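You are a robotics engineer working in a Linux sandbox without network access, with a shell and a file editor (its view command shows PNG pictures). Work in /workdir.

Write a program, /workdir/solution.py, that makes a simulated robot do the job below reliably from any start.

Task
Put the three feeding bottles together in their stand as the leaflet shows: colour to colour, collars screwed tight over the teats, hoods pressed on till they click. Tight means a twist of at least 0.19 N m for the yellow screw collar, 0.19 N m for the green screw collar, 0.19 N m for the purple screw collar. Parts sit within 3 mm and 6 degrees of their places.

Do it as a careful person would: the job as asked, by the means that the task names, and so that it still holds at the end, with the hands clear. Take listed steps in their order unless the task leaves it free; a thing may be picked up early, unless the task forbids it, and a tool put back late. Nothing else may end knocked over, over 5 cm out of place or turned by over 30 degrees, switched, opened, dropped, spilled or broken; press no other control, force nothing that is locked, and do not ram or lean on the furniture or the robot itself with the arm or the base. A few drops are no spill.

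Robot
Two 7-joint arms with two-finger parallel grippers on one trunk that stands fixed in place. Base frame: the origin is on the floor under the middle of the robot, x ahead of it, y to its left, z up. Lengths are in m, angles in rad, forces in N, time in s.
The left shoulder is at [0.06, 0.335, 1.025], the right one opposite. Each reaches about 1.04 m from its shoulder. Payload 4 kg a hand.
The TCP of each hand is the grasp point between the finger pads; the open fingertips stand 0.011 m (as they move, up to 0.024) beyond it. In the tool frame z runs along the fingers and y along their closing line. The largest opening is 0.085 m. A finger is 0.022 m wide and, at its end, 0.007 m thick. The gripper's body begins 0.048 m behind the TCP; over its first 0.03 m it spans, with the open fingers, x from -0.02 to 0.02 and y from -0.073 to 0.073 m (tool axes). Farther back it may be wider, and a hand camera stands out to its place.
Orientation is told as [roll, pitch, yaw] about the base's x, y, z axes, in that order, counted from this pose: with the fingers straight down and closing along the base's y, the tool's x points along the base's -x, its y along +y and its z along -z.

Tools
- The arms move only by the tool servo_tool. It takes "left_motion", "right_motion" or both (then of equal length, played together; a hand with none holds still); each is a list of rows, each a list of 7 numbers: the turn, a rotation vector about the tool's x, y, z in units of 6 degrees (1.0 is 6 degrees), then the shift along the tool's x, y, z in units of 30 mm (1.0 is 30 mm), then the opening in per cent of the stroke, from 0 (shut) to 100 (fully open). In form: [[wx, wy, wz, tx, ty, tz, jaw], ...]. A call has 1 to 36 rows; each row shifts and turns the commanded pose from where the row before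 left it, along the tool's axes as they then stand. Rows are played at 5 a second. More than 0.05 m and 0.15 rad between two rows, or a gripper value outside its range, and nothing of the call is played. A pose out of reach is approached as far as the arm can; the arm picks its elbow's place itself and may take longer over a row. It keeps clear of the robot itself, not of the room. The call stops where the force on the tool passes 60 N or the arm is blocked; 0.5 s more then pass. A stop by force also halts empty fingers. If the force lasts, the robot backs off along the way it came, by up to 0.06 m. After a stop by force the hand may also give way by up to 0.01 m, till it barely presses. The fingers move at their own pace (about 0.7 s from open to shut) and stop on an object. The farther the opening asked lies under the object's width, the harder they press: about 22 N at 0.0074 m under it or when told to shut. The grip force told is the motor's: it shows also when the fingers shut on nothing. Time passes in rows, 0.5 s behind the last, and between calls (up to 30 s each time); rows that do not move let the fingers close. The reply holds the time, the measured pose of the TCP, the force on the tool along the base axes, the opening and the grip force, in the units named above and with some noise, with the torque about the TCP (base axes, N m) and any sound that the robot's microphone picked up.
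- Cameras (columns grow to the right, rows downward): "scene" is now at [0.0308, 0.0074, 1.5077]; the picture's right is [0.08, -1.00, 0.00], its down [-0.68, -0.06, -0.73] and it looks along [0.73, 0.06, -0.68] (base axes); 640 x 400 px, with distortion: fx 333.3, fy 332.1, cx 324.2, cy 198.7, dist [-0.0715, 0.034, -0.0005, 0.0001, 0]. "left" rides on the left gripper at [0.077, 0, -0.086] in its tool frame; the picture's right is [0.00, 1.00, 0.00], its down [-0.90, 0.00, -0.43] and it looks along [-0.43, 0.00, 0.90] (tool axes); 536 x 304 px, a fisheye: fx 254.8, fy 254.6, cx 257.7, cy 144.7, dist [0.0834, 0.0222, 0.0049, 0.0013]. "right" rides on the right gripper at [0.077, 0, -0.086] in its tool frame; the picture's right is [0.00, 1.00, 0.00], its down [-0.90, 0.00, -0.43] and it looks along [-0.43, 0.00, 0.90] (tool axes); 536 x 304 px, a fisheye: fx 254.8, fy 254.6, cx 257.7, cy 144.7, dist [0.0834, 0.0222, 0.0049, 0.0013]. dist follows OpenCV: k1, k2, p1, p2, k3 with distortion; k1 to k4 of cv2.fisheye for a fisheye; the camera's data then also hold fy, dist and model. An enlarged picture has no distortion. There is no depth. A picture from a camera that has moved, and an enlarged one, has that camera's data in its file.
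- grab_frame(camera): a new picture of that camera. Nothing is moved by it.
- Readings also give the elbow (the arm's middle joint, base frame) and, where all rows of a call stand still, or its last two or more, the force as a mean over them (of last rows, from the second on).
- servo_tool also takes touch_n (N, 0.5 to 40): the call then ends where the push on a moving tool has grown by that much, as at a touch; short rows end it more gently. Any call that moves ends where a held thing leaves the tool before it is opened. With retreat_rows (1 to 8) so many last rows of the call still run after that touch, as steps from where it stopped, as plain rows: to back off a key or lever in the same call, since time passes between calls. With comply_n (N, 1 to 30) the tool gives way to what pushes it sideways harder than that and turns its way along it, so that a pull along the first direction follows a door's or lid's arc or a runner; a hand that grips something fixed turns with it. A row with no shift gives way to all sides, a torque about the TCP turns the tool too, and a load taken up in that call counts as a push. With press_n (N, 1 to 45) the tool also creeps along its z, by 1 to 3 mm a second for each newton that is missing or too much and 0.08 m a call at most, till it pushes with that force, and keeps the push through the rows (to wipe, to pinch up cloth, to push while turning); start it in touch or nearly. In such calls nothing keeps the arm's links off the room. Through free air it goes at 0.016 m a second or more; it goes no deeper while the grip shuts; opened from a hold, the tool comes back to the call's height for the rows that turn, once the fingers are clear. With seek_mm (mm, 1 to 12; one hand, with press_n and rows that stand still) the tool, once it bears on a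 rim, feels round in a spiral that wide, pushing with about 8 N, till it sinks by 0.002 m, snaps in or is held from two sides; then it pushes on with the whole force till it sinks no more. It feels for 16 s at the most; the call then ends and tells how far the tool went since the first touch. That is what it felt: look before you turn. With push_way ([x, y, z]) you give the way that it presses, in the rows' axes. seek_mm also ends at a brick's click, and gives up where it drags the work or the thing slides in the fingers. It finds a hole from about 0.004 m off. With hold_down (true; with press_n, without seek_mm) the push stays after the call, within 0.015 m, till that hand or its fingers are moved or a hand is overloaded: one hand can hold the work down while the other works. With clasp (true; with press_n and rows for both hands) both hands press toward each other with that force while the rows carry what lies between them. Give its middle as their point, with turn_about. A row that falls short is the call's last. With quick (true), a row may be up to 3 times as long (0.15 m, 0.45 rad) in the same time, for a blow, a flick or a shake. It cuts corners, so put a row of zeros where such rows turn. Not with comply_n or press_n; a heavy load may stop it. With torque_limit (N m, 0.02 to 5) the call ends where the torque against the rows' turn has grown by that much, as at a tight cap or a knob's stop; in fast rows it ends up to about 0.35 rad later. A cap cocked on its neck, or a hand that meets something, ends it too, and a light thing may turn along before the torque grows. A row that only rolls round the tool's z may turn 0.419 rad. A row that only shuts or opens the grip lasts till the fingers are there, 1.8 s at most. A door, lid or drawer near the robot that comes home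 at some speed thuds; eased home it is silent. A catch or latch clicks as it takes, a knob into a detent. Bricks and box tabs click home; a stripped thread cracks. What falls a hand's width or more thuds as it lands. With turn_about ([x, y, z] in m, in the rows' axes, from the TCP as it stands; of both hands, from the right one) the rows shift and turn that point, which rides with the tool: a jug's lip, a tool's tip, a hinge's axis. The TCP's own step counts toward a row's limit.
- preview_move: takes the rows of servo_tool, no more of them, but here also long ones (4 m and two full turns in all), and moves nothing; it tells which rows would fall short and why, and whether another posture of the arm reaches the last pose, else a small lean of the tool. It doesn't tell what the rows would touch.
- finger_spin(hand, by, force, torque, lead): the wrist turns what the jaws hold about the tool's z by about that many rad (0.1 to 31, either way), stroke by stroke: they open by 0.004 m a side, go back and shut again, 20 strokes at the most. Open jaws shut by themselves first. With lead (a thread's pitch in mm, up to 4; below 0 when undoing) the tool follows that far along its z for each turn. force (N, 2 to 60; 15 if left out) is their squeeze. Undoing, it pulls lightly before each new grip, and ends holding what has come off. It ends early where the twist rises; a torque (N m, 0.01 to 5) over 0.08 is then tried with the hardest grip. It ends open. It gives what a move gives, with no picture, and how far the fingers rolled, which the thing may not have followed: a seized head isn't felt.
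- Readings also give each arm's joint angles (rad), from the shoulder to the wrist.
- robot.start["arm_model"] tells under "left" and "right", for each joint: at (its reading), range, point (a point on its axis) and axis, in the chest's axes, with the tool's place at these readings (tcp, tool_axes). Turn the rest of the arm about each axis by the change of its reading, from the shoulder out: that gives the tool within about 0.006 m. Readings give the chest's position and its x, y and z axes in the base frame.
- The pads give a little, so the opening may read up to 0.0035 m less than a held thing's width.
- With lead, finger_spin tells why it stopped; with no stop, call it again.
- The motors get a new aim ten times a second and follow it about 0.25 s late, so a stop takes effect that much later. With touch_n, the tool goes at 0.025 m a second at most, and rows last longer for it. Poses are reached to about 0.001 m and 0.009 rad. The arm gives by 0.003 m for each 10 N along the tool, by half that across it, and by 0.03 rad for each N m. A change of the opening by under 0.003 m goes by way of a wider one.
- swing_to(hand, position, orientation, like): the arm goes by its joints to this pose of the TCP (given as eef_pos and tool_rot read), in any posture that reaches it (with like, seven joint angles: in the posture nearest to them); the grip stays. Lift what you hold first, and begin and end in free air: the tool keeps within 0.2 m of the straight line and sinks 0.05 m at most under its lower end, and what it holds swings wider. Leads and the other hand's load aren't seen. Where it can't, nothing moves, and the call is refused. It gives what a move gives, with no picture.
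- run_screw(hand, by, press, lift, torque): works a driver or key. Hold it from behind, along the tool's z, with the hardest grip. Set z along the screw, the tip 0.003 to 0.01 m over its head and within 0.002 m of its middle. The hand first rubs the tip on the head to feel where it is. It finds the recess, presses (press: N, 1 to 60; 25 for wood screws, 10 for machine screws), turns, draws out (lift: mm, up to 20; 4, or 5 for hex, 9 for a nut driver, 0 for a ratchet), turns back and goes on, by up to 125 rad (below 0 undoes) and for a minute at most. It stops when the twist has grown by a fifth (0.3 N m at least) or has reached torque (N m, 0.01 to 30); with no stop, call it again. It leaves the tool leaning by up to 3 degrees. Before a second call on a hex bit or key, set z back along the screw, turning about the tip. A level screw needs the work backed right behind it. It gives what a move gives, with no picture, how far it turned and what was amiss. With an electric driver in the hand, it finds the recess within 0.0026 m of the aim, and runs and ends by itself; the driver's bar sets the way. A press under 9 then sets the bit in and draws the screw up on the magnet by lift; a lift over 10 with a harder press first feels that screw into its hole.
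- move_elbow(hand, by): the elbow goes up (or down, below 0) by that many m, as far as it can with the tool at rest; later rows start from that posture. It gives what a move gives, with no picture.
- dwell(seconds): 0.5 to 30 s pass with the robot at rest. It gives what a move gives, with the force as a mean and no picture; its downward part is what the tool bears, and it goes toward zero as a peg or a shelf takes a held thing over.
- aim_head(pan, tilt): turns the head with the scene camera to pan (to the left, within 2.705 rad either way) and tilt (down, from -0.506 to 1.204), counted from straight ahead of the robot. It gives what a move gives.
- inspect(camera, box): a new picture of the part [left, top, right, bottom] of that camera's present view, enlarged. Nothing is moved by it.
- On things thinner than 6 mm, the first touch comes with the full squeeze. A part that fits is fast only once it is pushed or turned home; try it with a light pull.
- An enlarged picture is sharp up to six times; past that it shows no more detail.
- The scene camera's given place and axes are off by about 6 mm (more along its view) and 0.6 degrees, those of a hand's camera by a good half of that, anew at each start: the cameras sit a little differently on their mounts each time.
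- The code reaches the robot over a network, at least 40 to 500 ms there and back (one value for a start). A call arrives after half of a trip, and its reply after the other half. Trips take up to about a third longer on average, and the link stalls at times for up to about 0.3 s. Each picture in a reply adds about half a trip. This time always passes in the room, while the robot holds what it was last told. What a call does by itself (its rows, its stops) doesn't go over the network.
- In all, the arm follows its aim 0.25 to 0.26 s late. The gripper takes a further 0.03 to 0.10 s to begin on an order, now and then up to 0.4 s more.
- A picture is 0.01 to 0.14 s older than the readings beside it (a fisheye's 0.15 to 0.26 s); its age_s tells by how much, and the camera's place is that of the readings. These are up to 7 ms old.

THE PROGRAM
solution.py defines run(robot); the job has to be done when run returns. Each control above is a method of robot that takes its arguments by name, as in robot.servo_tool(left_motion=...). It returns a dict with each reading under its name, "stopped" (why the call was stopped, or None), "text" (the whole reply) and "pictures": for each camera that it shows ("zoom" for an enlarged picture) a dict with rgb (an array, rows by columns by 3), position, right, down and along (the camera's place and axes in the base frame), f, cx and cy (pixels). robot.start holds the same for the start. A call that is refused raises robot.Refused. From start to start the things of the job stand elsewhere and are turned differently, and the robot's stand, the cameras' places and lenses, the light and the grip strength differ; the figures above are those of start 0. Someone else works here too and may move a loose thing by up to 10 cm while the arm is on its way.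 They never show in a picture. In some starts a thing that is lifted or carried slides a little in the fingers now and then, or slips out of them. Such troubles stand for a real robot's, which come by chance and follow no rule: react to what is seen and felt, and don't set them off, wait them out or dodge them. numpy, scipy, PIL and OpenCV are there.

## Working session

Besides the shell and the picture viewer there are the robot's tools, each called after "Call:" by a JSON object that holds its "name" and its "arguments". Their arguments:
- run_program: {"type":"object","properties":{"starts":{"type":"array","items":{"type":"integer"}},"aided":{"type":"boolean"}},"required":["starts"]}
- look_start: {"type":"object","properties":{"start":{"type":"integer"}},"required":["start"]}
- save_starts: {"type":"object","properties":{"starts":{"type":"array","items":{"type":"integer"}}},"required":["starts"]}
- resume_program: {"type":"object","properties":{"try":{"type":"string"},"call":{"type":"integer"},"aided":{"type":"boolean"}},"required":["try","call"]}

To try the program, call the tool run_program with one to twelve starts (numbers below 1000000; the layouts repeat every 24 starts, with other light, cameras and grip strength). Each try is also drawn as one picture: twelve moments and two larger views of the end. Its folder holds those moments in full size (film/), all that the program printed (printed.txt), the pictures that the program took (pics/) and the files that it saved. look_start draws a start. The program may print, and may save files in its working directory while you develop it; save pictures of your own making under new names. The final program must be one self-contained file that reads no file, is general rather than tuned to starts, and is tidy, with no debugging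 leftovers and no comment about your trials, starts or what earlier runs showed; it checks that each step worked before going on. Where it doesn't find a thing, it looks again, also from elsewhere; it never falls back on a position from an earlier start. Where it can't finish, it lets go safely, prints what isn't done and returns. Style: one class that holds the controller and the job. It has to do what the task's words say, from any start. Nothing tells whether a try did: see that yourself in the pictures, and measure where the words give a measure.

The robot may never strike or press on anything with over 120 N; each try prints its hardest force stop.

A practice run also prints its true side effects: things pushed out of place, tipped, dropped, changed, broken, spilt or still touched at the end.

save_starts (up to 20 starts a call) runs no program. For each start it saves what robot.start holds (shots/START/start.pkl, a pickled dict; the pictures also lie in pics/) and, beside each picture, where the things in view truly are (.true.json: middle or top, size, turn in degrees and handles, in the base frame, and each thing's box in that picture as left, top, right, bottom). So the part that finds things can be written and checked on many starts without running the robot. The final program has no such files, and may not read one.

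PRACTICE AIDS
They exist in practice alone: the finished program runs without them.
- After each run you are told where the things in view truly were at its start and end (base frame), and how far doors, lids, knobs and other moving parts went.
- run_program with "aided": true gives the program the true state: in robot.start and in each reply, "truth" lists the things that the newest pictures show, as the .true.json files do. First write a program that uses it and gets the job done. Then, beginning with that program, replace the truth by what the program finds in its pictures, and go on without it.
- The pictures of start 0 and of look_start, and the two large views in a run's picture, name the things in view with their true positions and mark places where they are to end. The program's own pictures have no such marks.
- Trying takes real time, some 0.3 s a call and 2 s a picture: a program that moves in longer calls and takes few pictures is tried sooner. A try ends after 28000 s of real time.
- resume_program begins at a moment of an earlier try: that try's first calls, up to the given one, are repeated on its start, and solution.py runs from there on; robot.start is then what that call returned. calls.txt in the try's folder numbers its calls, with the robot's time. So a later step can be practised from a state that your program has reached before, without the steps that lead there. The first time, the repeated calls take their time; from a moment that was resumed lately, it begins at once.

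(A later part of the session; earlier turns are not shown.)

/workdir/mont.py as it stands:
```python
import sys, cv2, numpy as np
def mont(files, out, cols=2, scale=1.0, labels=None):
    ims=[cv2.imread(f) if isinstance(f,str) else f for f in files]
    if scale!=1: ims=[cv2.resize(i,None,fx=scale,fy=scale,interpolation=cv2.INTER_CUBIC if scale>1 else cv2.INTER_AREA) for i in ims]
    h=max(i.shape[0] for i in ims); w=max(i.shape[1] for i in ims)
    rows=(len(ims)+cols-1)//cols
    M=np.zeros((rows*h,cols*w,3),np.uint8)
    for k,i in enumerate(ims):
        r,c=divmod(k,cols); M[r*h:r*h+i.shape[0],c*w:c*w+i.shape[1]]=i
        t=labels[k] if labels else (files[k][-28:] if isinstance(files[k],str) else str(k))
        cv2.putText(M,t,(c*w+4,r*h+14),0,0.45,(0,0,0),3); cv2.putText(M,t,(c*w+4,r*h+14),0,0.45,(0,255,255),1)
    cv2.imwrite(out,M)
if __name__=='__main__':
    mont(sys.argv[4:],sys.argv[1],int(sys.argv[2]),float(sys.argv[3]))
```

Call:
{"name": "run_program", "arguments": {"starts": [89,90,91,92,93,94]}}

```text
start 89: the program ran to its end; ended at 1370 s after 647 calls; force stops 0; side effects: none; picture: runs/041_start89/film.png
truly, at the start (base frame, m): bottle stand middle [0.56, 0.14, 0.915], turned -90.0 degrees; yellow feeding bottle middle [0.584, 0.434, 0.958], turned 18.0 degrees; wide teat middle [0.459, 0.6, 0.922], turned 67.0 degrees; green feeding bottle middle [0.655, 0.255, 0.954], turned 142.0 degrees; wide teat middle [0.512, 0.432, 0.926], turned -90.0 degrees; purple feeding bottle middle [0.497, 0.514, 0.958], turned 112.0 degrees; wide teat middle [0.471, 0.248, 0.922], turned -155.0 degrees; yellow screw collar middle [0.509, -0.191, 0.914], turned 46.0 degrees; yellow bottle hood middle [0.602, -0.066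, 0.927], turned -90.0 degrees; green screw collar middle [0.498, -0.083, 0.914], turned -166.0 degrees; green bottle hood middle [0.602, -0.152, 0.927], turned -90.0 degrees; purple screw collar middle [0.476, 0.035, 0.91], turned 88.0 degrees; purple bottle hood middle [0.602, -0.238, 0.927], turned -90.0 degrees; collar tray middle [0.558, -0.152, 0.906], turned -90.0 degrees; squeezed orange peel middle [0.735, -0.1, 0.913], turned -90.0 degrees; bottle tray middle [0.558, 0.432, 0.906], turned -90.0 degrees
truly, at the end (base frame, m): bottle stand middle [0.559, 0.141, 0.915], turned -90.0 degrees; yellow feeding bottle middle [0.559, 0.23, 0.962], turned -46.0 degrees; wide teat middle [0.559, 0.054, 1.034], turned -48.0 degrees; green feeding bottle middle [0.559, 0.142, 0.962], turned 127.0 degrees; wide teat middle [0.558, 0.142, 1.034], turned -114.0 degrees; purple feeding bottle middle [0.56, 0.054, 0.962], turned 60.0 degrees; yellow screw collar middle [0.559, 0.23, 1.014], turned -91.0 degrees; yellow bottle hood middle [0.559, 0.23, 1.04], turned -115.0 degrees; green screw collar middle [0.559, 0.142, 1.014], turned 11.0 degrees; green bottle hood middle [0.559, 0.142, 1.04], turned -75.0 degrees; purple screw collar middle [0.56, 0.054, 1.014], turned -90.0 degrees; purple bottle hood middle [0.56, 0.054, 1.04], turned 8.0 degrees; bottle tray middle [0.558, 0.432, 0.906], turned -90.0 degrees; bottle leaflet middle [0.642, 0.856, 1.033], turned -82.0 degrees
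truly, parts that move: formula water dispenser amount dial turns from 0 (shut) to 110 (open) degrees: 0 at the start, 0 to 0 on the way, 0 at the end; formula water dispenser start button slides from 0 (shut) to 3 (open) mm: -0 at the start, -0 to -0 on the way, -0 at the end; probe thermometer power button slides from 0 (shut) to 2 (open) mm: -0 at the start, -0 to -0 on the way, -0 at the end
Trouble: a finger came down on something beside the green collar.
The yellow collar is tight at 0.32 N m.
The green collar is tight at 0.33 N m.
The purple collar is tight at 0.31 N m.
All three bottles are together: collars tight, hoods clicked on.

start 90: the program ran to its end; ended at 1232 s after 641 calls; force stops 0; side effects: none; picture: runs/041_start90/film.png
truly, at the start (base frame, m): bottle stand middle [0.558, 0.196, 0.915], turned -93.0 degrees; yellow feeding bottle middle [0.602, 0.485, 0.958], turned -111.0 degrees; wide teat middle [0.479, 0.713, 0.922], turned -81.0 degrees; green feeding bottle middle [0.459, 0.192, 0.954], turned -87.0 degrees; wide teat middle [0.653, 0.231, 0.922], turned -63.0 degrees; purple feeding bottle middle [0.604, 0.571, 0.958], turned -71.0 degrees; wide teat middle [0.665, 0.157, 0.922], turned 48.0 degrees; yellow screw collar middle [0.543, -0.197, 0.914], turned -157.0 degrees; yellow bottle hood middle [0.602, -0.016, 0.927], turned -90.0 degrees; green screw collar middle [0.504, -0.009, 0.914], turned -8.0 degrees; green bottle hood middle [0.602, -0.102, 0.927], turned -90.0 degrees; purple screw collar middle [0.514, -0.102, 0.914], turned -90.0 degrees; purple bottle hood middle [0.684, 0.053, 0.923], turned -1.0 degrees; collar tray middle [0.558, -0.102, 0.906], turned -90.0 degrees; bottle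 tray middle [0.558, 0.485, 0.906], turned -91.0 degrees; squeezed orange peel middle [0.735, -0.05, 0.913], turned -90.0 degrees
truly, at the end (base frame, m): bottle stand middle [0.557, 0.194, 0.915], turned -94.0 degrees; yellow feeding bottle middle [0.563, 0.282, 0.962], turned -93.0 degrees; wide teat middle [0.563, 0.282, 1.034], turned 170.0 degrees; green feeding bottle middle [0.557, 0.193, 0.962], turned -111.0 degrees; purple feeding bottle middle [0.551, 0.105, 0.962], turned -150.0 degrees; wide teat middle [0.55, 0.105, 1.034], turned 58.0 degrees; yellow screw collar middle [0.563, 0.282, 1.014], turned 52.0 degrees; yellow bottle hood middle [0.563, 0.282, 1.04], turned -52.0 degrees; green screw collar middle [0.557, 0.193, 1.014], turned -179.0 degrees; green bottle hood middle [0.557, 0.193, 1.04], turned -86.0 degrees; purple screw collar middle [0.551, 0.105, 1.014], turned 102.0 degrees; purple bottle hood middle [0.551, 0.105, 1.04], turned 29.0 degrees; bottle tray middle [0.558, 0.485, 0.906], turned -91.0 degrees
truly, parts that move: formula water dispenser amount dial turns from 0 (shut) to 110 (open) degrees: 0 at the start, 0 to 0 on the way, 0 at the end; probe thermometer power button slides from 0 (shut) to 2 (open) mm: -0 at the start, -0 to -0 on the way, -0 at the end; formula water dispenser start button slides from 0 (shut) to 3 (open) mm: -0 at the start, -0 to -0 on the way, -0 at the end
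The yellow collar is tight at 0.30 N m.
The green collar is tight at 0.31 N m.
The purple collar is tight at 0.34 N m.
All three bottles are together: collars tight, hoods clicked on.

start 91: the program ran to its end; ended at 1305 s after 673 calls; force stops 0; side effects: none; picture: runs/041_start91/film.png
truly, at the start (base frame, m): bottle stand middle [0.66, 0.04, 0.915], turned -90.0 degrees; yellow feeding bottle middle [0.721, 0.343, 0.958], turned -110.0 degrees; wide teat middle [0.725, 0.235, 0.926], turned -30.0 degrees; green feeding bottle middle [0.616, 0.252, 0.958], turned 145.0 degrees; wide teat middle [0.646, 0.4, 0.926], turned 176.0 degrees; purple feeding bottle middle [0.721, 0.429, 0.958], turned -70.0 degrees; wide teat middle [0.564, 0.051, 0.922], turned 20.0 degrees; yellow screw collar middle [0.63, -0.329, 0.914], turned -88.0 degrees; yellow bottle hood middle [0.757, 0.023, 0.923], turned -158.0 degrees; green screw collar middle [0.632, -0.15, 0.914], turned 84.0 degrees; green bottle hood middle [0.715, -0.24, 0.927], turned -88.0 degrees; purple screw collar middle [0.632, -0.257, 0.914], turned 1.0 degrees; purple bottle hood middle [0.717, -0.163, 0.927], turned -162.0 degrees; collar tray middle [0.671, -0.242, 0.906], turned -88.0 degrees
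truly, at the end (base frame, m): bottle stand middle [0.66, 0.04, 0.915], turned -90.0 degrees; yellow feeding bottle middle [0.66, 0.128, 0.962], turned -131.0 degrees; green feeding bottle middle [0.661, 0.04, 0.962], turned 86.0 degrees; wide teat middle [0.661, 0.128, 1.034], turned 150.0 degrees; purple feeding bottle middle [0.661, -0.049, 0.962], turned -161.0 degrees; yellow screw collar middle [0.66, 0.128, 1.014], turned -168.0 degrees; yellow bottle hood middle [0.66, 0.128, 1.04], turned 168.0 degrees; green screw collar middle [0.661, 0.04, 1.014], turned -68.0 degrees; green bottle hood middle [0.661, 0.04, 1.04], turned -15.0 degrees; purple screw collar middle [0.661, -0.049, 1.014], turned 172.0 degrees; purple bottle hood middle [0.661, -0.049, 1.04], turned 149.0 degrees
truly, parts that move: formula water dispenser amount dial turns from 0 (shut) to 110 (open) degrees: 0 at the start, 0 to 0 on the way, 0 at the end; probe thermometer power button slides from 0 (shut) to 2 (open) mm: -0 at the start, -0 to -0 on the way, -0 at the end; formula water dispenser start button slides from 0 (shut) to 3 (open) mm: -0 at the start, -0 to -0 on the way, -0 at the end
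The yellow collar is tight at 0.30 N m.
The green collar is tight at 0.32 N m.
The purple collar is tight at 0.30 N m.
All three bottles are together: collars tight, hoods clicked on.

start 92: the program ran to its end; ended at 1417 s after 685 calls; force stops 0; side effects: none; picture: runs/041_start92/film.png
truly, at the start (base frame, m): bottle stand middle [0.602, 0.186, 0.915], turned -90.0 degrees; yellow feeding bottle middle [0.673, 0.487, 0.958], turned -116.0 degrees; wide teat middle [0.513, 0.304, 0.922], turned 128.0 degrees; green feeding bottle middle [0.678, 0.386, 0.958], turned -147.0 degrees; wide teat middle [0.584, 0.497, 0.926], turned -96.0 degrees; purple feeding bottle middle [0.683, 0.573, 0.958], turned -76.0 degrees; wide teat middle [0.574, 0.412, 0.926], turned -96.0 degrees; yellow screw collar middle [0.564, -0.171, 0.914], turned -179.0 degrees; yellow bottle hood middle [0.654, -0.016, 0.927], turned -91.0 degrees; green screw collar middle [0.566, -0.015, 0.914], turned -91.0 degrees; green bottle hood middle [0.653, -0.102, 0.927], turned -91.0 degrees; purple screw collar middle [0.565, -0.101, 0.914], turned -91.0 degrees; purple bottle hood middle [0.652, -0.188, 0.927], turned -91.0 degrees; collar tray middle [0.609, -0.101, 0.906], turned -91.0 degrees; squeezed orange peel middle [0.785, -0.05, 0.913], turned -90.0 degrees; orange half middle [0.73, -0.338, 0.922], turned -90.0 degrees
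truly, at the end (base frame, m): bottle stand middle [0.602, 0.186, 0.915], turned -90.0 degrees; yellow feeding bottle middle [0.602, 0.273, 0.962], turned -161.0 degrees; wide teat middle [0.602, 0.097, 1.034], turned 58.0 degrees; green feeding bottle middle [0.602, 0.185, 0.962], turned 153.0 degrees; wide teat middle [0.602, 0.273, 1.034], turned -120.0 degrees; purple feeding bottle middle [0.601, 0.097, 0.962], turned -142.0 degrees; wide teat middle [0.603, 0.184, 1.034], turned -122.0 degrees; yellow screw collar middle [0.602, 0.273, 1.014], turned 16.0 degrees; yellow bottle hood middle [0.602, 0.273, 1.04], turned -57.0 degrees; green screw collar middle [0.602, 0.185, 1.014], turned 105.0 degrees; green bottle hood middle [0.602, 0.185, 1.04], turned -110.0 degrees; purple screw collar middle [0.601, 0.097, 1.014], turned 102.0 degrees; purple bottle hood middle [0.601, 0.097, 1.04], turned -38.0 degrees
truly, parts that move: formula water dispenser amount dial turns from 0 (shut) to 110 (open) degrees: 0 at the start, 0 to 0 on the way, 0 at the end; probe thermometer power button slides from 0 (shut) to 2 (open) mm: -0 at the start, -0 to -0 on the way, -0 at the end
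Trouble: the yellow bottle is no longer where it was.
The yellow collar is tight at 0.30 N m.
The green collar is tight at 0.29 N m.
The purple collar is tight at 0.29 N m.
All three bottles are together: collars tight, hoods clicked on.

start 93: the program ran to its end; ended at 1266 s after 670 calls; force stops 0; side effects: none; picture: runs/041_start93/film.png
truly, at the start (base frame, m): bottle stand middle [0.562, 0.038, 0.915], turned -88.0 degrees; yellow feeding bottle middle [0.638, 0.325, 0.958], turned -90.0 degrees; wide teat middle [0.54, 0.302, 0.926], turned -104.0 degrees; green feeding bottle middle [0.615, 0.251, 0.958], turned -95.0 degrees; wide teat middle [0.465, 0.019, 0.922], turned -51.0 degrees; purple feeding bottle middle [0.629, 0.422, 0.958], turned -75.0 degrees; wide teat middle [0.665, 0.163, 0.922], turned 65.0 degrees; yellow screw collar middle [0.514, -0.338, 0.914], turned -90.0 degrees; yellow bottle hood middle [0.666, -0.054, 0.923], turned -2.0 degrees; green screw collar middle [0.514, -0.166, 0.914], turned -90.0 degrees; green bottle hood middle [0.68, -0.328, 0.923], turned 10.0 degrees; purple screw collar middle [0.504, -0.254, 0.914], turned 70.0 degrees; purple bottle hood middle [0.602, -0.338, 0.927], turned -90.0 degrees; collar tray middle [0.558, -0.252, 0.906], turned -90.0 degrees; bottle tray middle [0.578, 0.34, 0.906], turned -95.0 degrees; clear feeding bottle middle [0.745, 0.26, 0.975], turned -90.0 degrees
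truly, at the end (base frame, m): bottle stand middle [0.563, 0.038, 0.915], turned -88.0 degrees; yellow feeding bottle middle [0.56, 0.126, 0.962], turned -151.0 degrees; wide teat middle [0.56, 0.125, 1.034], turned -123.0 degrees; green feeding bottle middle [0.563, 0.037, 0.962], turned -107.0 degrees; purple feeding bottle middle [0.566, -0.051, 0.962], turned -131.0 degrees; yellow screw collar middle [0.56, 0.126, 1.014], turned -165.0 degrees; yellow bottle hood middle [0.56, 0.126, 1.04], turned 7.0 degrees; green screw collar middle [0.563, 0.037, 1.014], turned 98.0 degrees; green bottle hood middle [0.563, 0.037, 1.04], turned 57.0 degrees; purple screw collar middle [0.566, -0.051, 1.014], turned -78.0 degrees; purple bottle hood middle [0.566, -0.051, 1.04], turned -50.0 degrees; bottle leaflet middle [0.644, 0.735, 1.033], turned -88.0 degrees
truly, parts that move: formula water dispenser amount dial turns from 0 (shut) to 110 (open) degrees: 0 at the start, 0 to 0 on the way, 0 at the end; formula water dispenser start button slides from 0 (shut) to 3 (open) mm: -0 at the start, -0 to -0 on the way, -0 at the end; probe thermometer power button slides from 0 (shut) to 2 (open) mm: -0 at the start, -0 to -0 on the way, -0 at the end; soda maker gas button slides from 0 (shut) to 6 (open) mm: -0 at the start, -0 to -0 on the way, -0 at the end; steam steriliser start button slides from 0 (shut) to 3 (open) mm: -0 at the start, -0 to -0 on the way, -0 at the end
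Trouble: the purple collar slipped out of the fingers.
The yellow collar is tight at 0.32 N m.
The green collar is tight at 0.31 N m.
The purple collar is tight at 0.29 N m.
All three bottles are together: collars tight, hoods clicked on.

start 94: the program ran to its end; ended at 1196 s after 632 calls; force stops 0; side effects: none; picture: runs/041_start94/film.png
truly, at the start (base frame, m): bottle stand middle [0.61, 0.14, 0.915], turned -90.0 degrees; yellow feeding bottle middle [0.642, 0.441, 0.958], turned -113.0 degrees; wide teat middle [0.557, 0.531, 0.926], turned -93.0 degrees; green feeding bottle middle [0.637, 0.355, 0.958], turned -93.0 degrees; wide teat middle [0.52, 0.245, 0.922], turned 79.0 degrees; purple feeding bottle middle [0.647, 0.526, 0.958], turned -73.0 degrees; wide teat middle [0.521, 0.176, 0.922], turned -77.0 degrees; yellow screw collar middle [0.575, -0.176, 0.914], turned 35.0 degrees; yellow bottle hood middle [0.71, 0.234, 0.923], turned -76.0 degrees; green screw collar middle [0.599, -0.05, 0.914], turned -180.0 degrees; green bottle hood middle [0.663, -0.145, 0.927], turned -92.0 degrees; purple screw collar middle [0.705, 0.072, 0.91], turned -72.0 degrees; purple bottle hood middle [0.661, -0.231, 0.927], turned -92.0 degrees; collar tray middle [0.619, -0.144, 0.906], turned -92.0 degrees; bottle tray middle [0.598, 0.443, 0.906], turned -93.0 degrees
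truly, at the end (base frame, m): bottle stand middle [0.61, 0.14, 0.915], turned -90.0 degrees; yellow feeding bottle middle [0.61, 0.228, 0.962], turned -176.0 degrees; wide teat middle [0.61, 0.228, 1.034], turned -107.0 degrees; green feeding bottle middle [0.61, 0.139, 0.962], turned -125.0 degrees; purple feeding bottle middle [0.609, 0.051, 0.962], turned -150.0 degrees; green screw collar middle [0.61, 0.139, 1.014], turned 30.0 degrees; green bottle hood middle [0.61, 0.139, 1.04], turned -8.0 degrees; purple screw collar middle [0.609, 0.051, 1.014], turned 98.0 degrees; purple bottle hood middle [0.609, 0.051, 1.04], turned -37.0 degrees
truly, parts that move: formula water dispenser amount dial turns from 0 (shut) to 110 (open) degrees: 0 at the start, 0 to 0 on the way, 0 at the end; formula water dispenser start button slides from 0 (shut) to 3 (open) mm: -0 at the start, -0 to -0 on the way, -0 at the end; probe thermometer power button slides from 0 (shut) to 2 (open) mm: -0 at the start, -0 to -0 on the way, -0 at the end
The yellow collar is tight at 0.28 N m.
The green collar is tight at 0.28 N m.
The purple collar is tight at 0.28 N m.
All three bottles are together: collars tight, hoods clicked on.
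```

View /workdir/runs/041_start94/film.png

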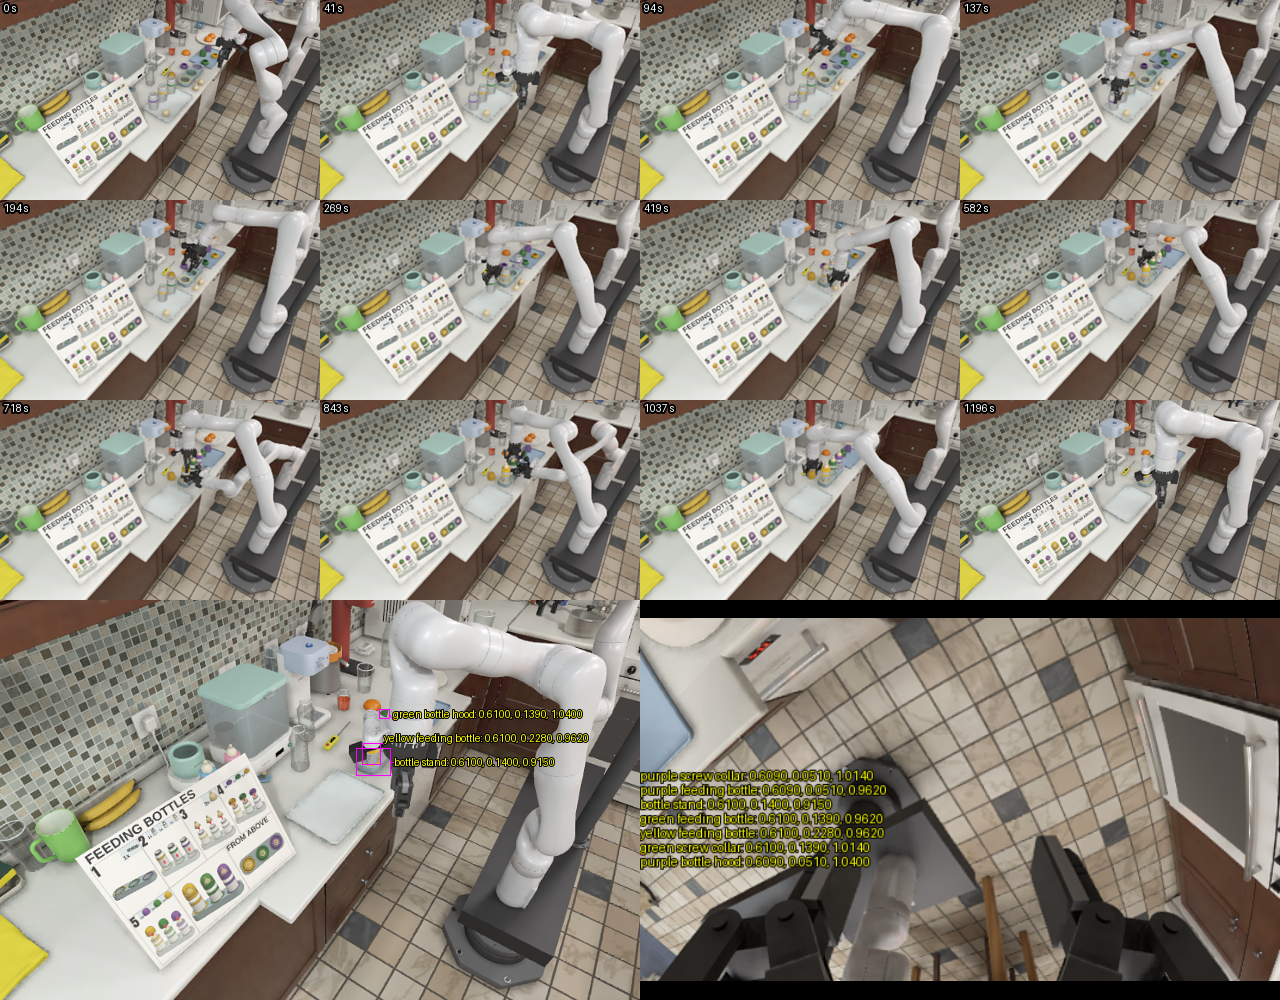

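```bash
cd /workdir; python3 - <<'EOF'
import glob,os
from mont import mont
out=[];lab=[]
for s in (89,90,91,92,93,94):
    fs=sorted(glob.glob(f'runs/041_start{s}/pics/*.png'),key=lambda f:int(os.path.basename(f).split('_')[0]))
    out.append(fs[-1]); lab.append(f'{s} {os.path.basename(fs[-1])}')
mont(out,'view/b.png',3,0.8,lab)
EOF
ls runs/041_start94; grep -c -i snap runs/041_start*/calls.txt
```

```text
calls.txt
film
film.png
pics
printed.txt
solution.py
runs/041_start89/calls.txt:0
runs/041_start90/calls.txt:0
runs/041_start91/calls.txt:0
runs/041_start92/calls.txt:0
runs/041_start93/calls.txt:0
runs/041_start94/calls.txt:0
```

View /workdir/view/b.png

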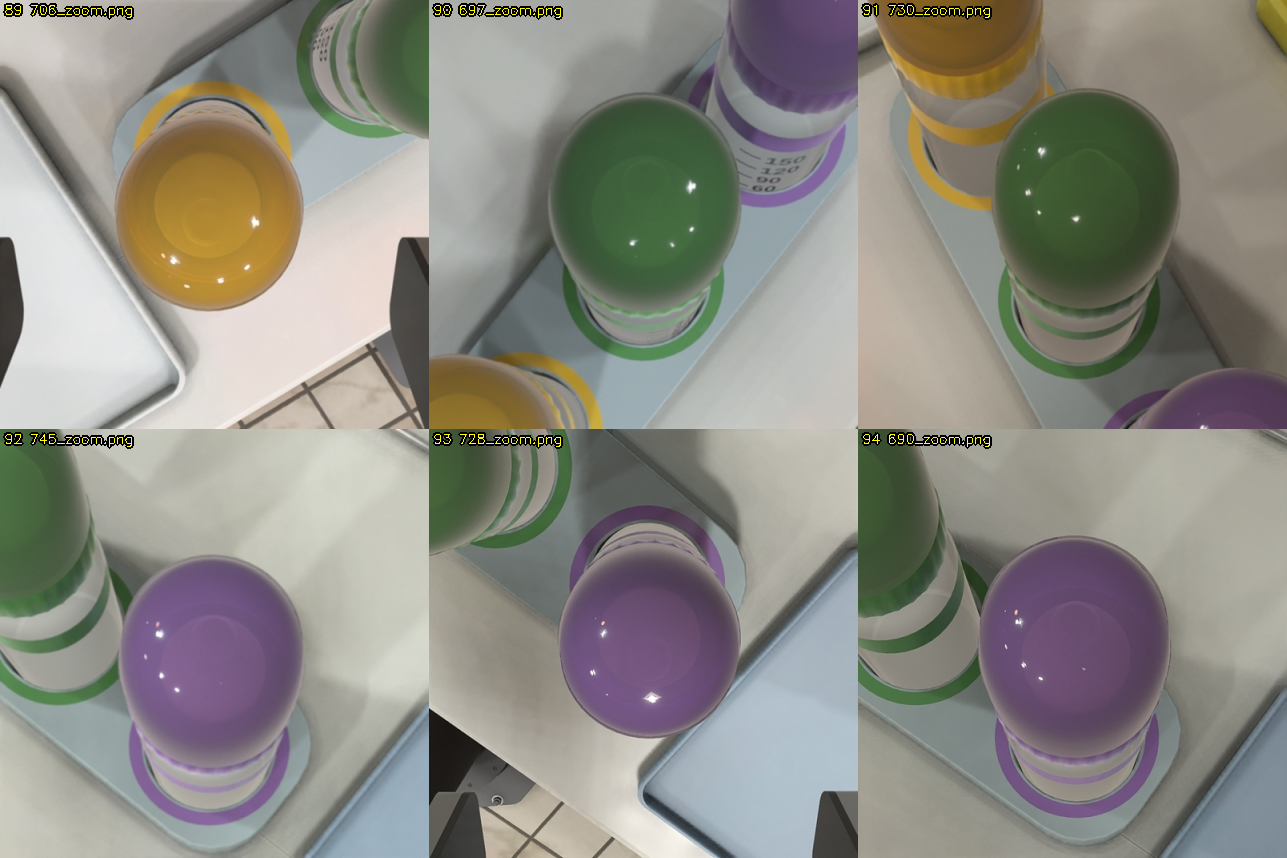

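```bash
cd /workdir; python3 - <<'EOF'
import glob,os
from mont import mont
fs=sorted(glob.glob('runs/041_start94/pics/*.png'),key=lambda f:int(os.path.basename(f).split('_')[0]))[-30:]
mont(fs,'view/b.png',10,0.3,[os.path.basename(f)[:3] for f in fs])
EOF
```

```text
(no output)
```

View /workdir/view/b.png

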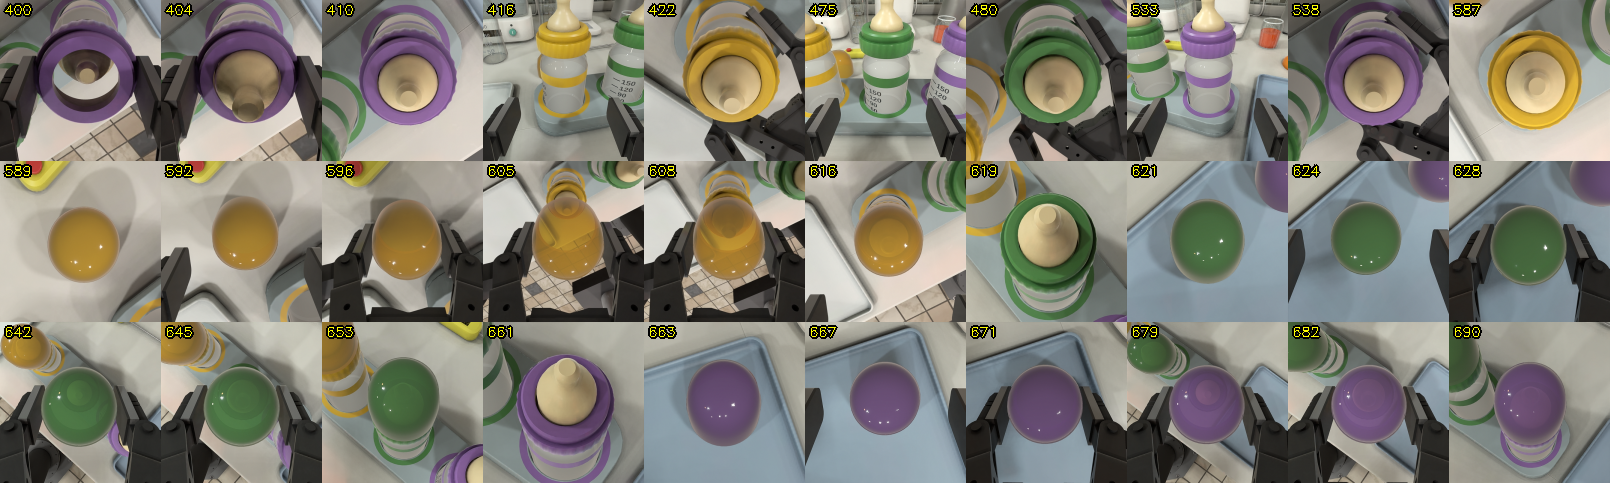

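Call:
{"name": "run_program", "arguments": {"starts": [95,108,109,110,111,112]}}

```text
start 95: the program ran to its end; ended at 1214 s after 665 calls; force stops 0; side effects: none; picture: runs/042_start95/film.png
truly, at the start (base frame, m): bottle stand middle [0.666, 0.099, 0.915], turned -99.0 degrees; yellow feeding bottle middle [0.641, 0.33, 0.958], turned 79.0 degrees; wide teat middle [0.792, 0.456, 0.922], turned 5.0 degrees; green feeding bottle middle [0.557, 0.128, 0.954], turned -89.0 degrees; wide teat middle [0.545, 0.401, 0.926], turned 56.0 degrees; purple feeding bottle middle [0.652, 0.468, 0.958], turned -70.0 degrees; wide teat middle [0.565, 0.565, 0.922], turned 127.0 degrees; yellow screw collar middle [0.564, -0.288, 0.914], turned -90.0 degrees; yellow bottle hood middle [0.652, -0.116, 0.927], turned -90.0 degrees; green screw collar middle [0.564, -0.116, 0.914], turned -90.0 degrees; green bottle hood middle [0.732, -0.234, 0.923], turned -111.0 degrees; purple screw collar middle [0.522, 0.01, 0.91], turned 34.0 degrees; purple bottle hood middle [0.56, -0.194, 0.927], turned -4.0 degrees; collar tray middle [0.608, -0.202, 0.906], turned -90.0 degrees
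truly, at the end (base frame, m): bottle stand middle [0.666, 0.099, 0.915], turned -100.0 degrees; yellow feeding bottle middle [0.681, 0.185, 0.962], turned 95.0 degrees; wide teat middle [0.65, 0.012, 1.034], turned -33.0 degrees; green feeding bottle middle [0.665, 0.098, 0.962], turned -127.0 degrees; wide teat middle [0.682, 0.184, 1.034], turned 33.0 degrees; purple feeding bottle middle [0.65, 0.012, 0.962], turned -112.0 degrees; wide teat middle [0.666, 0.098, 1.034], turned 91.0 degrees; yellow screw collar middle [0.681, 0.185, 1.014], turned 100.0 degrees; yellow bottle hood middle [0.681, 0.185, 1.04], turned -109.0 degrees; green screw collar middle [0.665, 0.098, 1.014], turned 138.0 degrees; green bottle hood middle [0.665, 0.098, 1.04], turned -54.0 degrees; purple screw collar middle [0.65, 0.012, 1.014], turned -160.0 degrees; purple bottle hood middle [0.65, 0.012, 1.04], turned 31.0 degrees
truly, parts that move: formula water dispenser amount dial turns from 0 (shut) to 110 (open) degrees: 0 at the start, 0 to 0 on the way, 0 at the end; formula water dispenser start button slides from 0 (shut) to 3 (open) mm: -0 at the start, -0 to -0 on the way, -0 at the end; probe thermometer power button slides from 0 (shut) to 2 (open) mm: -0 at the start, -0 to -0 on the way, -0 at the end; steam steriliser start button slides from 0 (shut) to 3 (open) mm: -0 at the start, -0 to -0 on the way, -0 at the end
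The yellow collar is tight at 0.32 N m.
The green collar is tight at 0.32 N m.
The purple collar is tight at 0.30 N m.
All three bottles are together: collars tight, hoods clicked on.

start 108: the program ran to its end; ended at 1421 s after 648 calls; force stops 0; side effects: none; picture: runs/042_start108/film.png
truly, at the start (base frame, m): bottle stand middle [0.659, 0.077, 0.915], turned -90.0 degrees; yellow feeding bottle middle [0.764, 0.22, 0.954], turned 173.0 degrees; wide teat middle [0.6, 0.34, 0.926], turned 143.0 degrees; green feeding bottle middle [0.7, 0.514, 0.958], turned -16.0 degrees; wide teat middle [0.589, 0.581, 0.922], turned -82.0 degrees; purple feeding bottle middle [0.689, 0.402, 0.958], turned 10.0 degrees; wide teat middle [0.561, 0.189, 0.922], turned 29.0 degrees; yellow screw collar middle [0.614, -0.288, 0.914], turned -90.0 degrees; yellow bottle hood middle [0.785, -0.243, 0.923], turned -83.0 degrees; green screw collar middle [0.614, -0.116, 0.914], turned -90.0 degrees; green bottle hood middle [0.702, -0.202, 0.927], turned -90.0 degrees; purple screw collar middle [0.54, 0.061, 0.91], turned 58.0 degrees; purple bottle hood middle [0.702, -0.288, 0.927], turned -90.0 degrees
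truly, at the end (base frame, m): bottle stand middle [0.659, 0.077, 0.915], turned -90.0 degrees; yellow feeding bottle middle [0.659, 0.164, 0.962], turned 156.0 degrees; wide teat middle [0.659, 0.164, 1.034], turned 156.0 degrees; green feeding bottle middle [0.659, 0.077, 0.962], turned -106.0 degrees; wide teat middle [0.659, -0.01, 1.034], turned -170.0 degrees; purple feeding bottle middle [0.659, -0.01, 0.962], turned -57.0 degrees; wide teat middle [0.659, 0.078, 1.034], turned 41.0 degrees; yellow bottle hood middle [0.659, 0.164, 1.04], turned -40.0 degrees; green screw collar middle [0.659, 0.077, 1.014], turned 82.0 degrees; green bottle hood middle [0.659, 0.077, 1.04], turned -108.0 degrees; purple screw collar middle [0.659, -0.01, 1.014], turned -107.0 degrees; purple bottle hood middle [0.659, -0.01, 1.04], turned -46.0 degrees
truly, parts that move: formula water dispenser amount dial turns from 0 (shut) to 110 (open) degrees: 0 at the start, 0 to 0 on the way, 0 at the end; probe thermometer power button slides from 0 (shut) to 2 (open) mm: -0 at the start, -0 to -0 on the way, -0 at the end; formula water dispenser start button slides from 0 (shut) to 3 (open) mm: -0 at the start, -0 to -0 on the way, -0 at the end
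The yellow collar is tight at 0.28 N m.
The green collar is tight at 0.28 N m.
The purple collar is tight at 0.30 N m.
All three bottles are together: collars tight, hoods clicked on.

start 109: the program ran to its end; ended at 1257 s after 647 calls; force stops 0; side effects: none; picture: runs/042_start109/film.png
truly, at the start (base frame, m): bottle stand middle [0.66, 0.14, 0.915], turned -90.0 degrees; yellow feeding bottle middle [0.781, 0.522, 0.954], turned -92.0 degrees; wide teat middle [0.706, 0.416, 0.926], turned 143.0 degrees; green feeding bottle middle [0.702, 0.346, 0.958], turned -90.0 degrees; wide teat middle [0.593, 0.337, 0.926], turned -33.0 degrees; purple feeding bottle middle [0.646, 0.506, 0.958], turned 48.0 degrees; wide teat middle [0.748, 0.263, 0.922], turned 165.0 degrees; yellow screw collar middle [0.781, -0.186, 0.91], turned 93.0 degrees; yellow bottle hood middle [0.658, -0.057, 0.927], turned 71.0 degrees; green screw collar middle [0.564, 0.074, 0.91], turned -170.0 degrees; green bottle hood middle [0.702, -0.152, 0.927], turned -90.0 degrees; purple screw collar middle [0.617, -0.225, 0.914], turned -67.0 degrees; purple bottle hood middle [0.702, -0.238, 0.927], turned -90.0 degrees; bottle tray middle [0.658, 0.432, 0.906], turned -90.0 degrees; orange half middle [0.78, -0.462, 0.922], turned -90.0 degrees; fruit plate middle [0.78, -0.425, 0.908], turned -90.0 degrees
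truly, at the end (base frame, m): bottle stand middle [0.66, 0.141, 0.915], turned -90.0 degrees; yellow feeding bottle middle [0.659, 0.23, 0.962], turned -136.0 degrees; wide teat middle [0.659, 0.23, 1.034], turned 127.0 degrees; green feeding bottle middle [0.66, 0.141, 0.962], turned -120.0 degrees; wide teat middle [0.659, 0.053, 1.034], turned -80.0 degrees; purple feeding bottle middle [0.659, 0.053, 0.962], turned -35.0 degrees; wide teat middle [0.66, 0.141, 1.034], turned 162.0 degrees; yellow screw collar middle [0.659, 0.23, 1.014], turned -29.0 degrees; yellow bottle hood middle [0.659, 0.23, 1.04], turned 34.0 degrees; green screw collar middle [0.66, 0.141, 1.014], turned -47.0 degrees; green bottle hood middle [0.66, 0.141, 1.04], turned -91.0 degrees; purple screw collar middle [0.659, 0.053, 1.014], turned 149.0 degrees; purple bottle hood middle [0.659, 0.053, 1.04], turned -95.0 degrees
truly, parts that move: formula water dispenser amount dial turns from 0 (shut) to 110 (open) degrees: 0 at the start, 0 to 0 on the way, 0 at the end; probe thermometer power button slides from 0 (shut) to 2 (open) mm: -0 at the start, -0 to -0 on the way, -0 at the end; dishwasher program dial turns from 0 (shut) to 240 (open) degrees: 0 at the start, 0 to 0 on the way, 0 at the end
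The yellow collar is tight at 0.35 N m.
The green collar is tight at 0.32 N m.
The purple collar is tight at 0.33 N m.
All three bottles are together: collars tight, hoods clicked on.

start 110: the program ran to its end; ended at 1285 s after 656 calls; force stops 0; side effects: none; picture: runs/042_start110/film.png
truly, at the start (base frame, m): bottle stand middle [0.56, 0.14, 0.915], turned -90.0 degrees; yellow feeding bottle middle [0.608, 0.428, 0.958], turned -113.0 degrees; wide teat middle [0.675, 0.347, 0.922], turned -173.0 degrees; green feeding bottle middle [0.604, 0.342, 0.958], turned -93.0 degrees; wide teat middle [0.509, 0.488, 0.926], turned 128.0 degrees; purple feeding bottle middle [0.612, 0.514, 0.958], turned -73.0 degrees; wide teat middle [0.666, 0.166, 0.922], turned -93.0 degrees; yellow screw collar middle [0.522, -0.233, 0.914], turned -87.0 degrees; yellow bottle hood middle [0.466, 0.218, 0.923], turned -167.0 degrees; green screw collar middle [0.513, -0.061, 0.914], turned -87.0 degrees; green bottle hood middle [0.623, -0.146, 0.927], turned -46.0 degrees; purple screw collar middle [0.518, -0.147, 0.914], turned -87.0 degrees; purple bottle hood middle [0.61, -0.228, 0.927], turned -87.0 degrees; collar tray middle [0.562, -0.145, 0.906], turned -87.0 degrees; squeezed orange peel middle [0.735, -0.1, 0.913], turned -90.0 degrees; formula water dispenser amount dial middle [0.821, 0.122, 1.145], turned to 0.0 degrees (shut 0.0, open 110.0)
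truly, at the end (base frame, m): bottle stand middle [0.56, 0.139, 0.915], turned -90.0 degrees; yellow feeding bottle middle [0.561, 0.226, 0.962], turned 175.0 degrees; wide teat middle [0.561, 0.226, 1.034], turned 115.0 degrees; green feeding bottle middle [0.56, 0.138, 0.962], turned -96.0 degrees; wide teat middle [0.56, 0.138, 1.034], turned 86.0 degrees; purple feeding bottle middle [0.56, 0.051, 0.962], turned -161.0 degrees; wide teat middle [0.56, 0.05, 1.034], turned -167.0 degrees; yellow screw collar middle [0.561, 0.226, 1.014], turned 135.0 degrees; yellow bottle hood middle [0.561, 0.226, 1.04], turned -162.0 degrees; green screw collar middle [0.56, 0.138, 1.014], turned 106.0 degrees; green bottle hood middle [0.56, 0.138, 1.04], turned 39.0 degrees; purple screw collar middle [0.56, 0.051, 1.014], turned 93.0 degrees; purple bottle hood middle [0.56, 0.051, 1.04], turned -30.0 degrees; bottle leaflet middle [0.626, 0.814, 1.033], turned -88.0 degrees; bottle tray middle [0.564, 0.43, 0.906], turned -93.0 degrees
truly, parts that move: formula water dispenser amount dial turns from 0 (shut) to 110 (open) degrees: 0 at the start, 0 to 0 on the way, 0 at the end; formula water dispenser start button slides from 0 (shut) to 3 (open) mm: -0 at the start, -0 to -0 on the way, -0 at the end; probe thermometer power button slides from 0 (shut) to 2 (open) mm: -0 at the start, -0 to -0 on the way, -0 at the end; steam steriliser start button slides from 0 (shut) to 3 (open) mm: -0 at the start, -0 to -0 on the way, -0 at the end
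Trouble: the purple bottle is no longer where it was.
The yellow collar is tight at 0.30 N m.
The green collar is tight at 0.31 N m.
The purple collar is tight at 0.28 N m.
All three bottles are together: collars tight, hoods clicked on.

start 111: the program ran to its end; ended at 1462 s after 704 calls; force stops 0; side effects: none; picture: runs/042_start111/film.png
truly, at the start (base frame, m): bottle stand middle [0.61, 0.09, 0.915], turned -90.0 degrees; yellow feeding bottle middle [0.712, 0.17, 0.954], turned -15.0 degrees; wide teat middle [0.544, 0.447, 0.926], turned -177.0 degrees; green feeding bottle middle [0.516, 0.038, 0.954], turned 107.0 degrees; wide teat middle [0.552, 0.359, 0.926], turned -160.0 degrees; purple feeding bottle middle [0.733, 0.422, 0.954], turned -20.0 degrees; wide teat middle [0.648, 0.349, 0.926], turned 64.0 degrees; yellow screw collar middle [0.564, -0.288, 0.914], turned -90.0 degrees; yellow bottle hood middle [0.642, -0.101, 0.927], turned 154.0 degrees; green screw collar middle [0.564, -0.116, 0.914], turned -90.0 degrees; green bottle hood middle [0.652, -0.202, 0.927], turned -90.0 degrees; purple screw collar middle [0.564, -0.202, 0.914], turned -90.0 degrees; purple bottle hood middle [0.652, -0.288, 0.927], turned -90.0 degrees
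truly, at the end (base frame, m): bottle stand middle [0.61, 0.092, 0.915], turned -90.0 degrees; yellow feeding bottle middle [0.609, 0.18, 0.962], turned -46.0 degrees; wide teat middle [0.61, 0.005, 1.034], turned 112.0 degrees; green feeding bottle middle [0.61, 0.093, 0.962], turned 86.0 degrees; wide teat middle [0.61, 0.093, 1.034], turned 168.0 degrees; purple feeding bottle middle [0.61, 0.005, 0.962], turned -75.0 degrees; wide teat middle [0.608, 0.179, 1.034], turned 47.0 degrees; yellow screw collar middle [0.609, 0.18, 1.014], turned 98.0 degrees; yellow bottle hood middle [0.609, 0.18, 1.04], turned 165.0 degrees; green screw collar middle [0.61, 0.093, 1.014], turned 95.0 degrees; green bottle hood middle [0.61, 0.093, 1.04], turned 0.0 degrees; purple screw collar middle [0.61, 0.005, 1.014], turned 110.0 degrees; purple bottle hood middle [0.61, 0.005, 1.04], turned -22.0 degrees; bottle leaflet middle [0.662, 0.772, 1.033], turned -90.0 degrees
truly, parts that move: formula water dispenser amount dial turns from 0 (shut) to 110 (open) degrees: 0 at the start, 0 to 0 on the way, 0 at the end; formula water dispenser start button slides from 0 (shut) to 3 (open) mm: -0 at the start, -0 to -0 on the way, -0 at the end; probe thermometer power button slides from 0 (shut) to 2 (open) mm: -0 at the start, -0 to -0 on the way, -0 at the end
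Trouble: the teat slipped out of the fingers.
Trouble: the purple collar slipped out of the fingers.
The yellow collar is tight at 0.31 N m.
The green collar is tight at 0.28 N m.
The purple collar is tight at 0.36 N m.
All three bottles are together: collars tight, hoods clicked on.

start 112: the program ran to its end; ended at 1186 s after 629 calls; force stops 0; side effects: none; picture: runs/042_start112/film.png
truly, at the start (base frame, m): bottle stand middle [0.61, 0.14, 0.915], turned -90.0 degrees; yellow feeding bottle middle [0.565, 0.436, 0.958], turned 71.0 degrees; wide teat middle [0.726, 0.547, 0.922], turned 38.0 degrees; green feeding bottle middle [0.646, 0.357, 0.958], turned -91.0 degrees; wide teat middle [0.717, 0.268, 0.922], turned 75.0 degrees; purple feeding bottle middle [0.624, 0.539, 0.958], turned -11.0 degrees; wide teat middle [0.717, 0.177, 0.922], turned -32.0 degrees; yellow screw collar middle [0.564, -0.238, 0.914], turned -90.0 degrees; yellow bottle hood middle [0.512, 0.039, 0.923], turned -41.0 degrees; green screw collar middle [0.713, 0.056, 0.91], turned -97.0 degrees; green bottle hood middle [0.652, -0.152, 0.927], turned -90.0 degrees; purple screw collar middle [0.733, -0.207, 0.91], turned -178.0 degrees; purple bottle hood middle [0.57, -0.107, 0.927], turned 157.0 degrees; collar tray middle [0.608, -0.152, 0.906], turned -90.0 degrees; bottle tray middle [0.603, 0.443, 0.906], turned -91.0 degrees
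truly, at the end (base frame, m): bottle stand middle [0.61, 0.14, 0.915], turned -90.0 degrees; yellow feeding bottle middle [0.609, 0.228, 0.962], turned 19.0 degrees; wide teat middle [0.609, 0.052, 1.034], turned -23.0 degrees; green feeding bottle middle [0.61, 0.14, 0.962], turned -82.0 degrees; purple feeding bottle middle [0.609, 0.051, 0.962], turned -89.0 degrees; yellow screw collar middle [0.609, 0.228, 1.014], turned 101.0 degrees; yellow bottle hood middle [0.609, 0.228, 1.04], turned -39.0 degrees; green screw collar middle [0.61, 0.14, 1.014], turned 80.0 degrees; green bottle hood middle [0.61, 0.14, 1.04], turned -57.0 degrees; purple screw collar middle [0.609, 0.051, 1.014], turned 52.0 degrees; purple bottle hood middle [0.609, 0.051, 1.04], turned 169.0 degrees
truly, parts that move: formula water dispenser amount dial turns from 0 (shut) to 110 (open) degrees: 0 at the start, 0 to 0 on the way, 0 at the end; formula water dispenser start button slides from 0 (shut) to 3 (open) mm: -0 at the start, -0 to -0 on the way, -0 at the end; probe thermometer power button slides from 0 (shut) to 2 (open) mm: -0 at the start, -0 to -0 on the way, -0 at the end
The yellow collar is tight at 0.32 N m.
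The green collar is tight at 0.29 N m.
The purple collar is tight at 0.29 N m.
All three bottles are together: collars tight, hoods clicked on.
```

```bash
cd /workdir; cmp solution.py old/solution_041.py && echo same; python3 - <<'EOF'
import glob,os
from mont import mont
fs=sorted(glob.glob('runs/042_start108/pics/*.png'),key=lambda f:int(os.path.basename(f).split('_')[0]))[-30:]
mont(fs,'view/b.png',10,0.3,[os.path.basename(f)[:3] for f in fs])
EOF
```

```text
same
```

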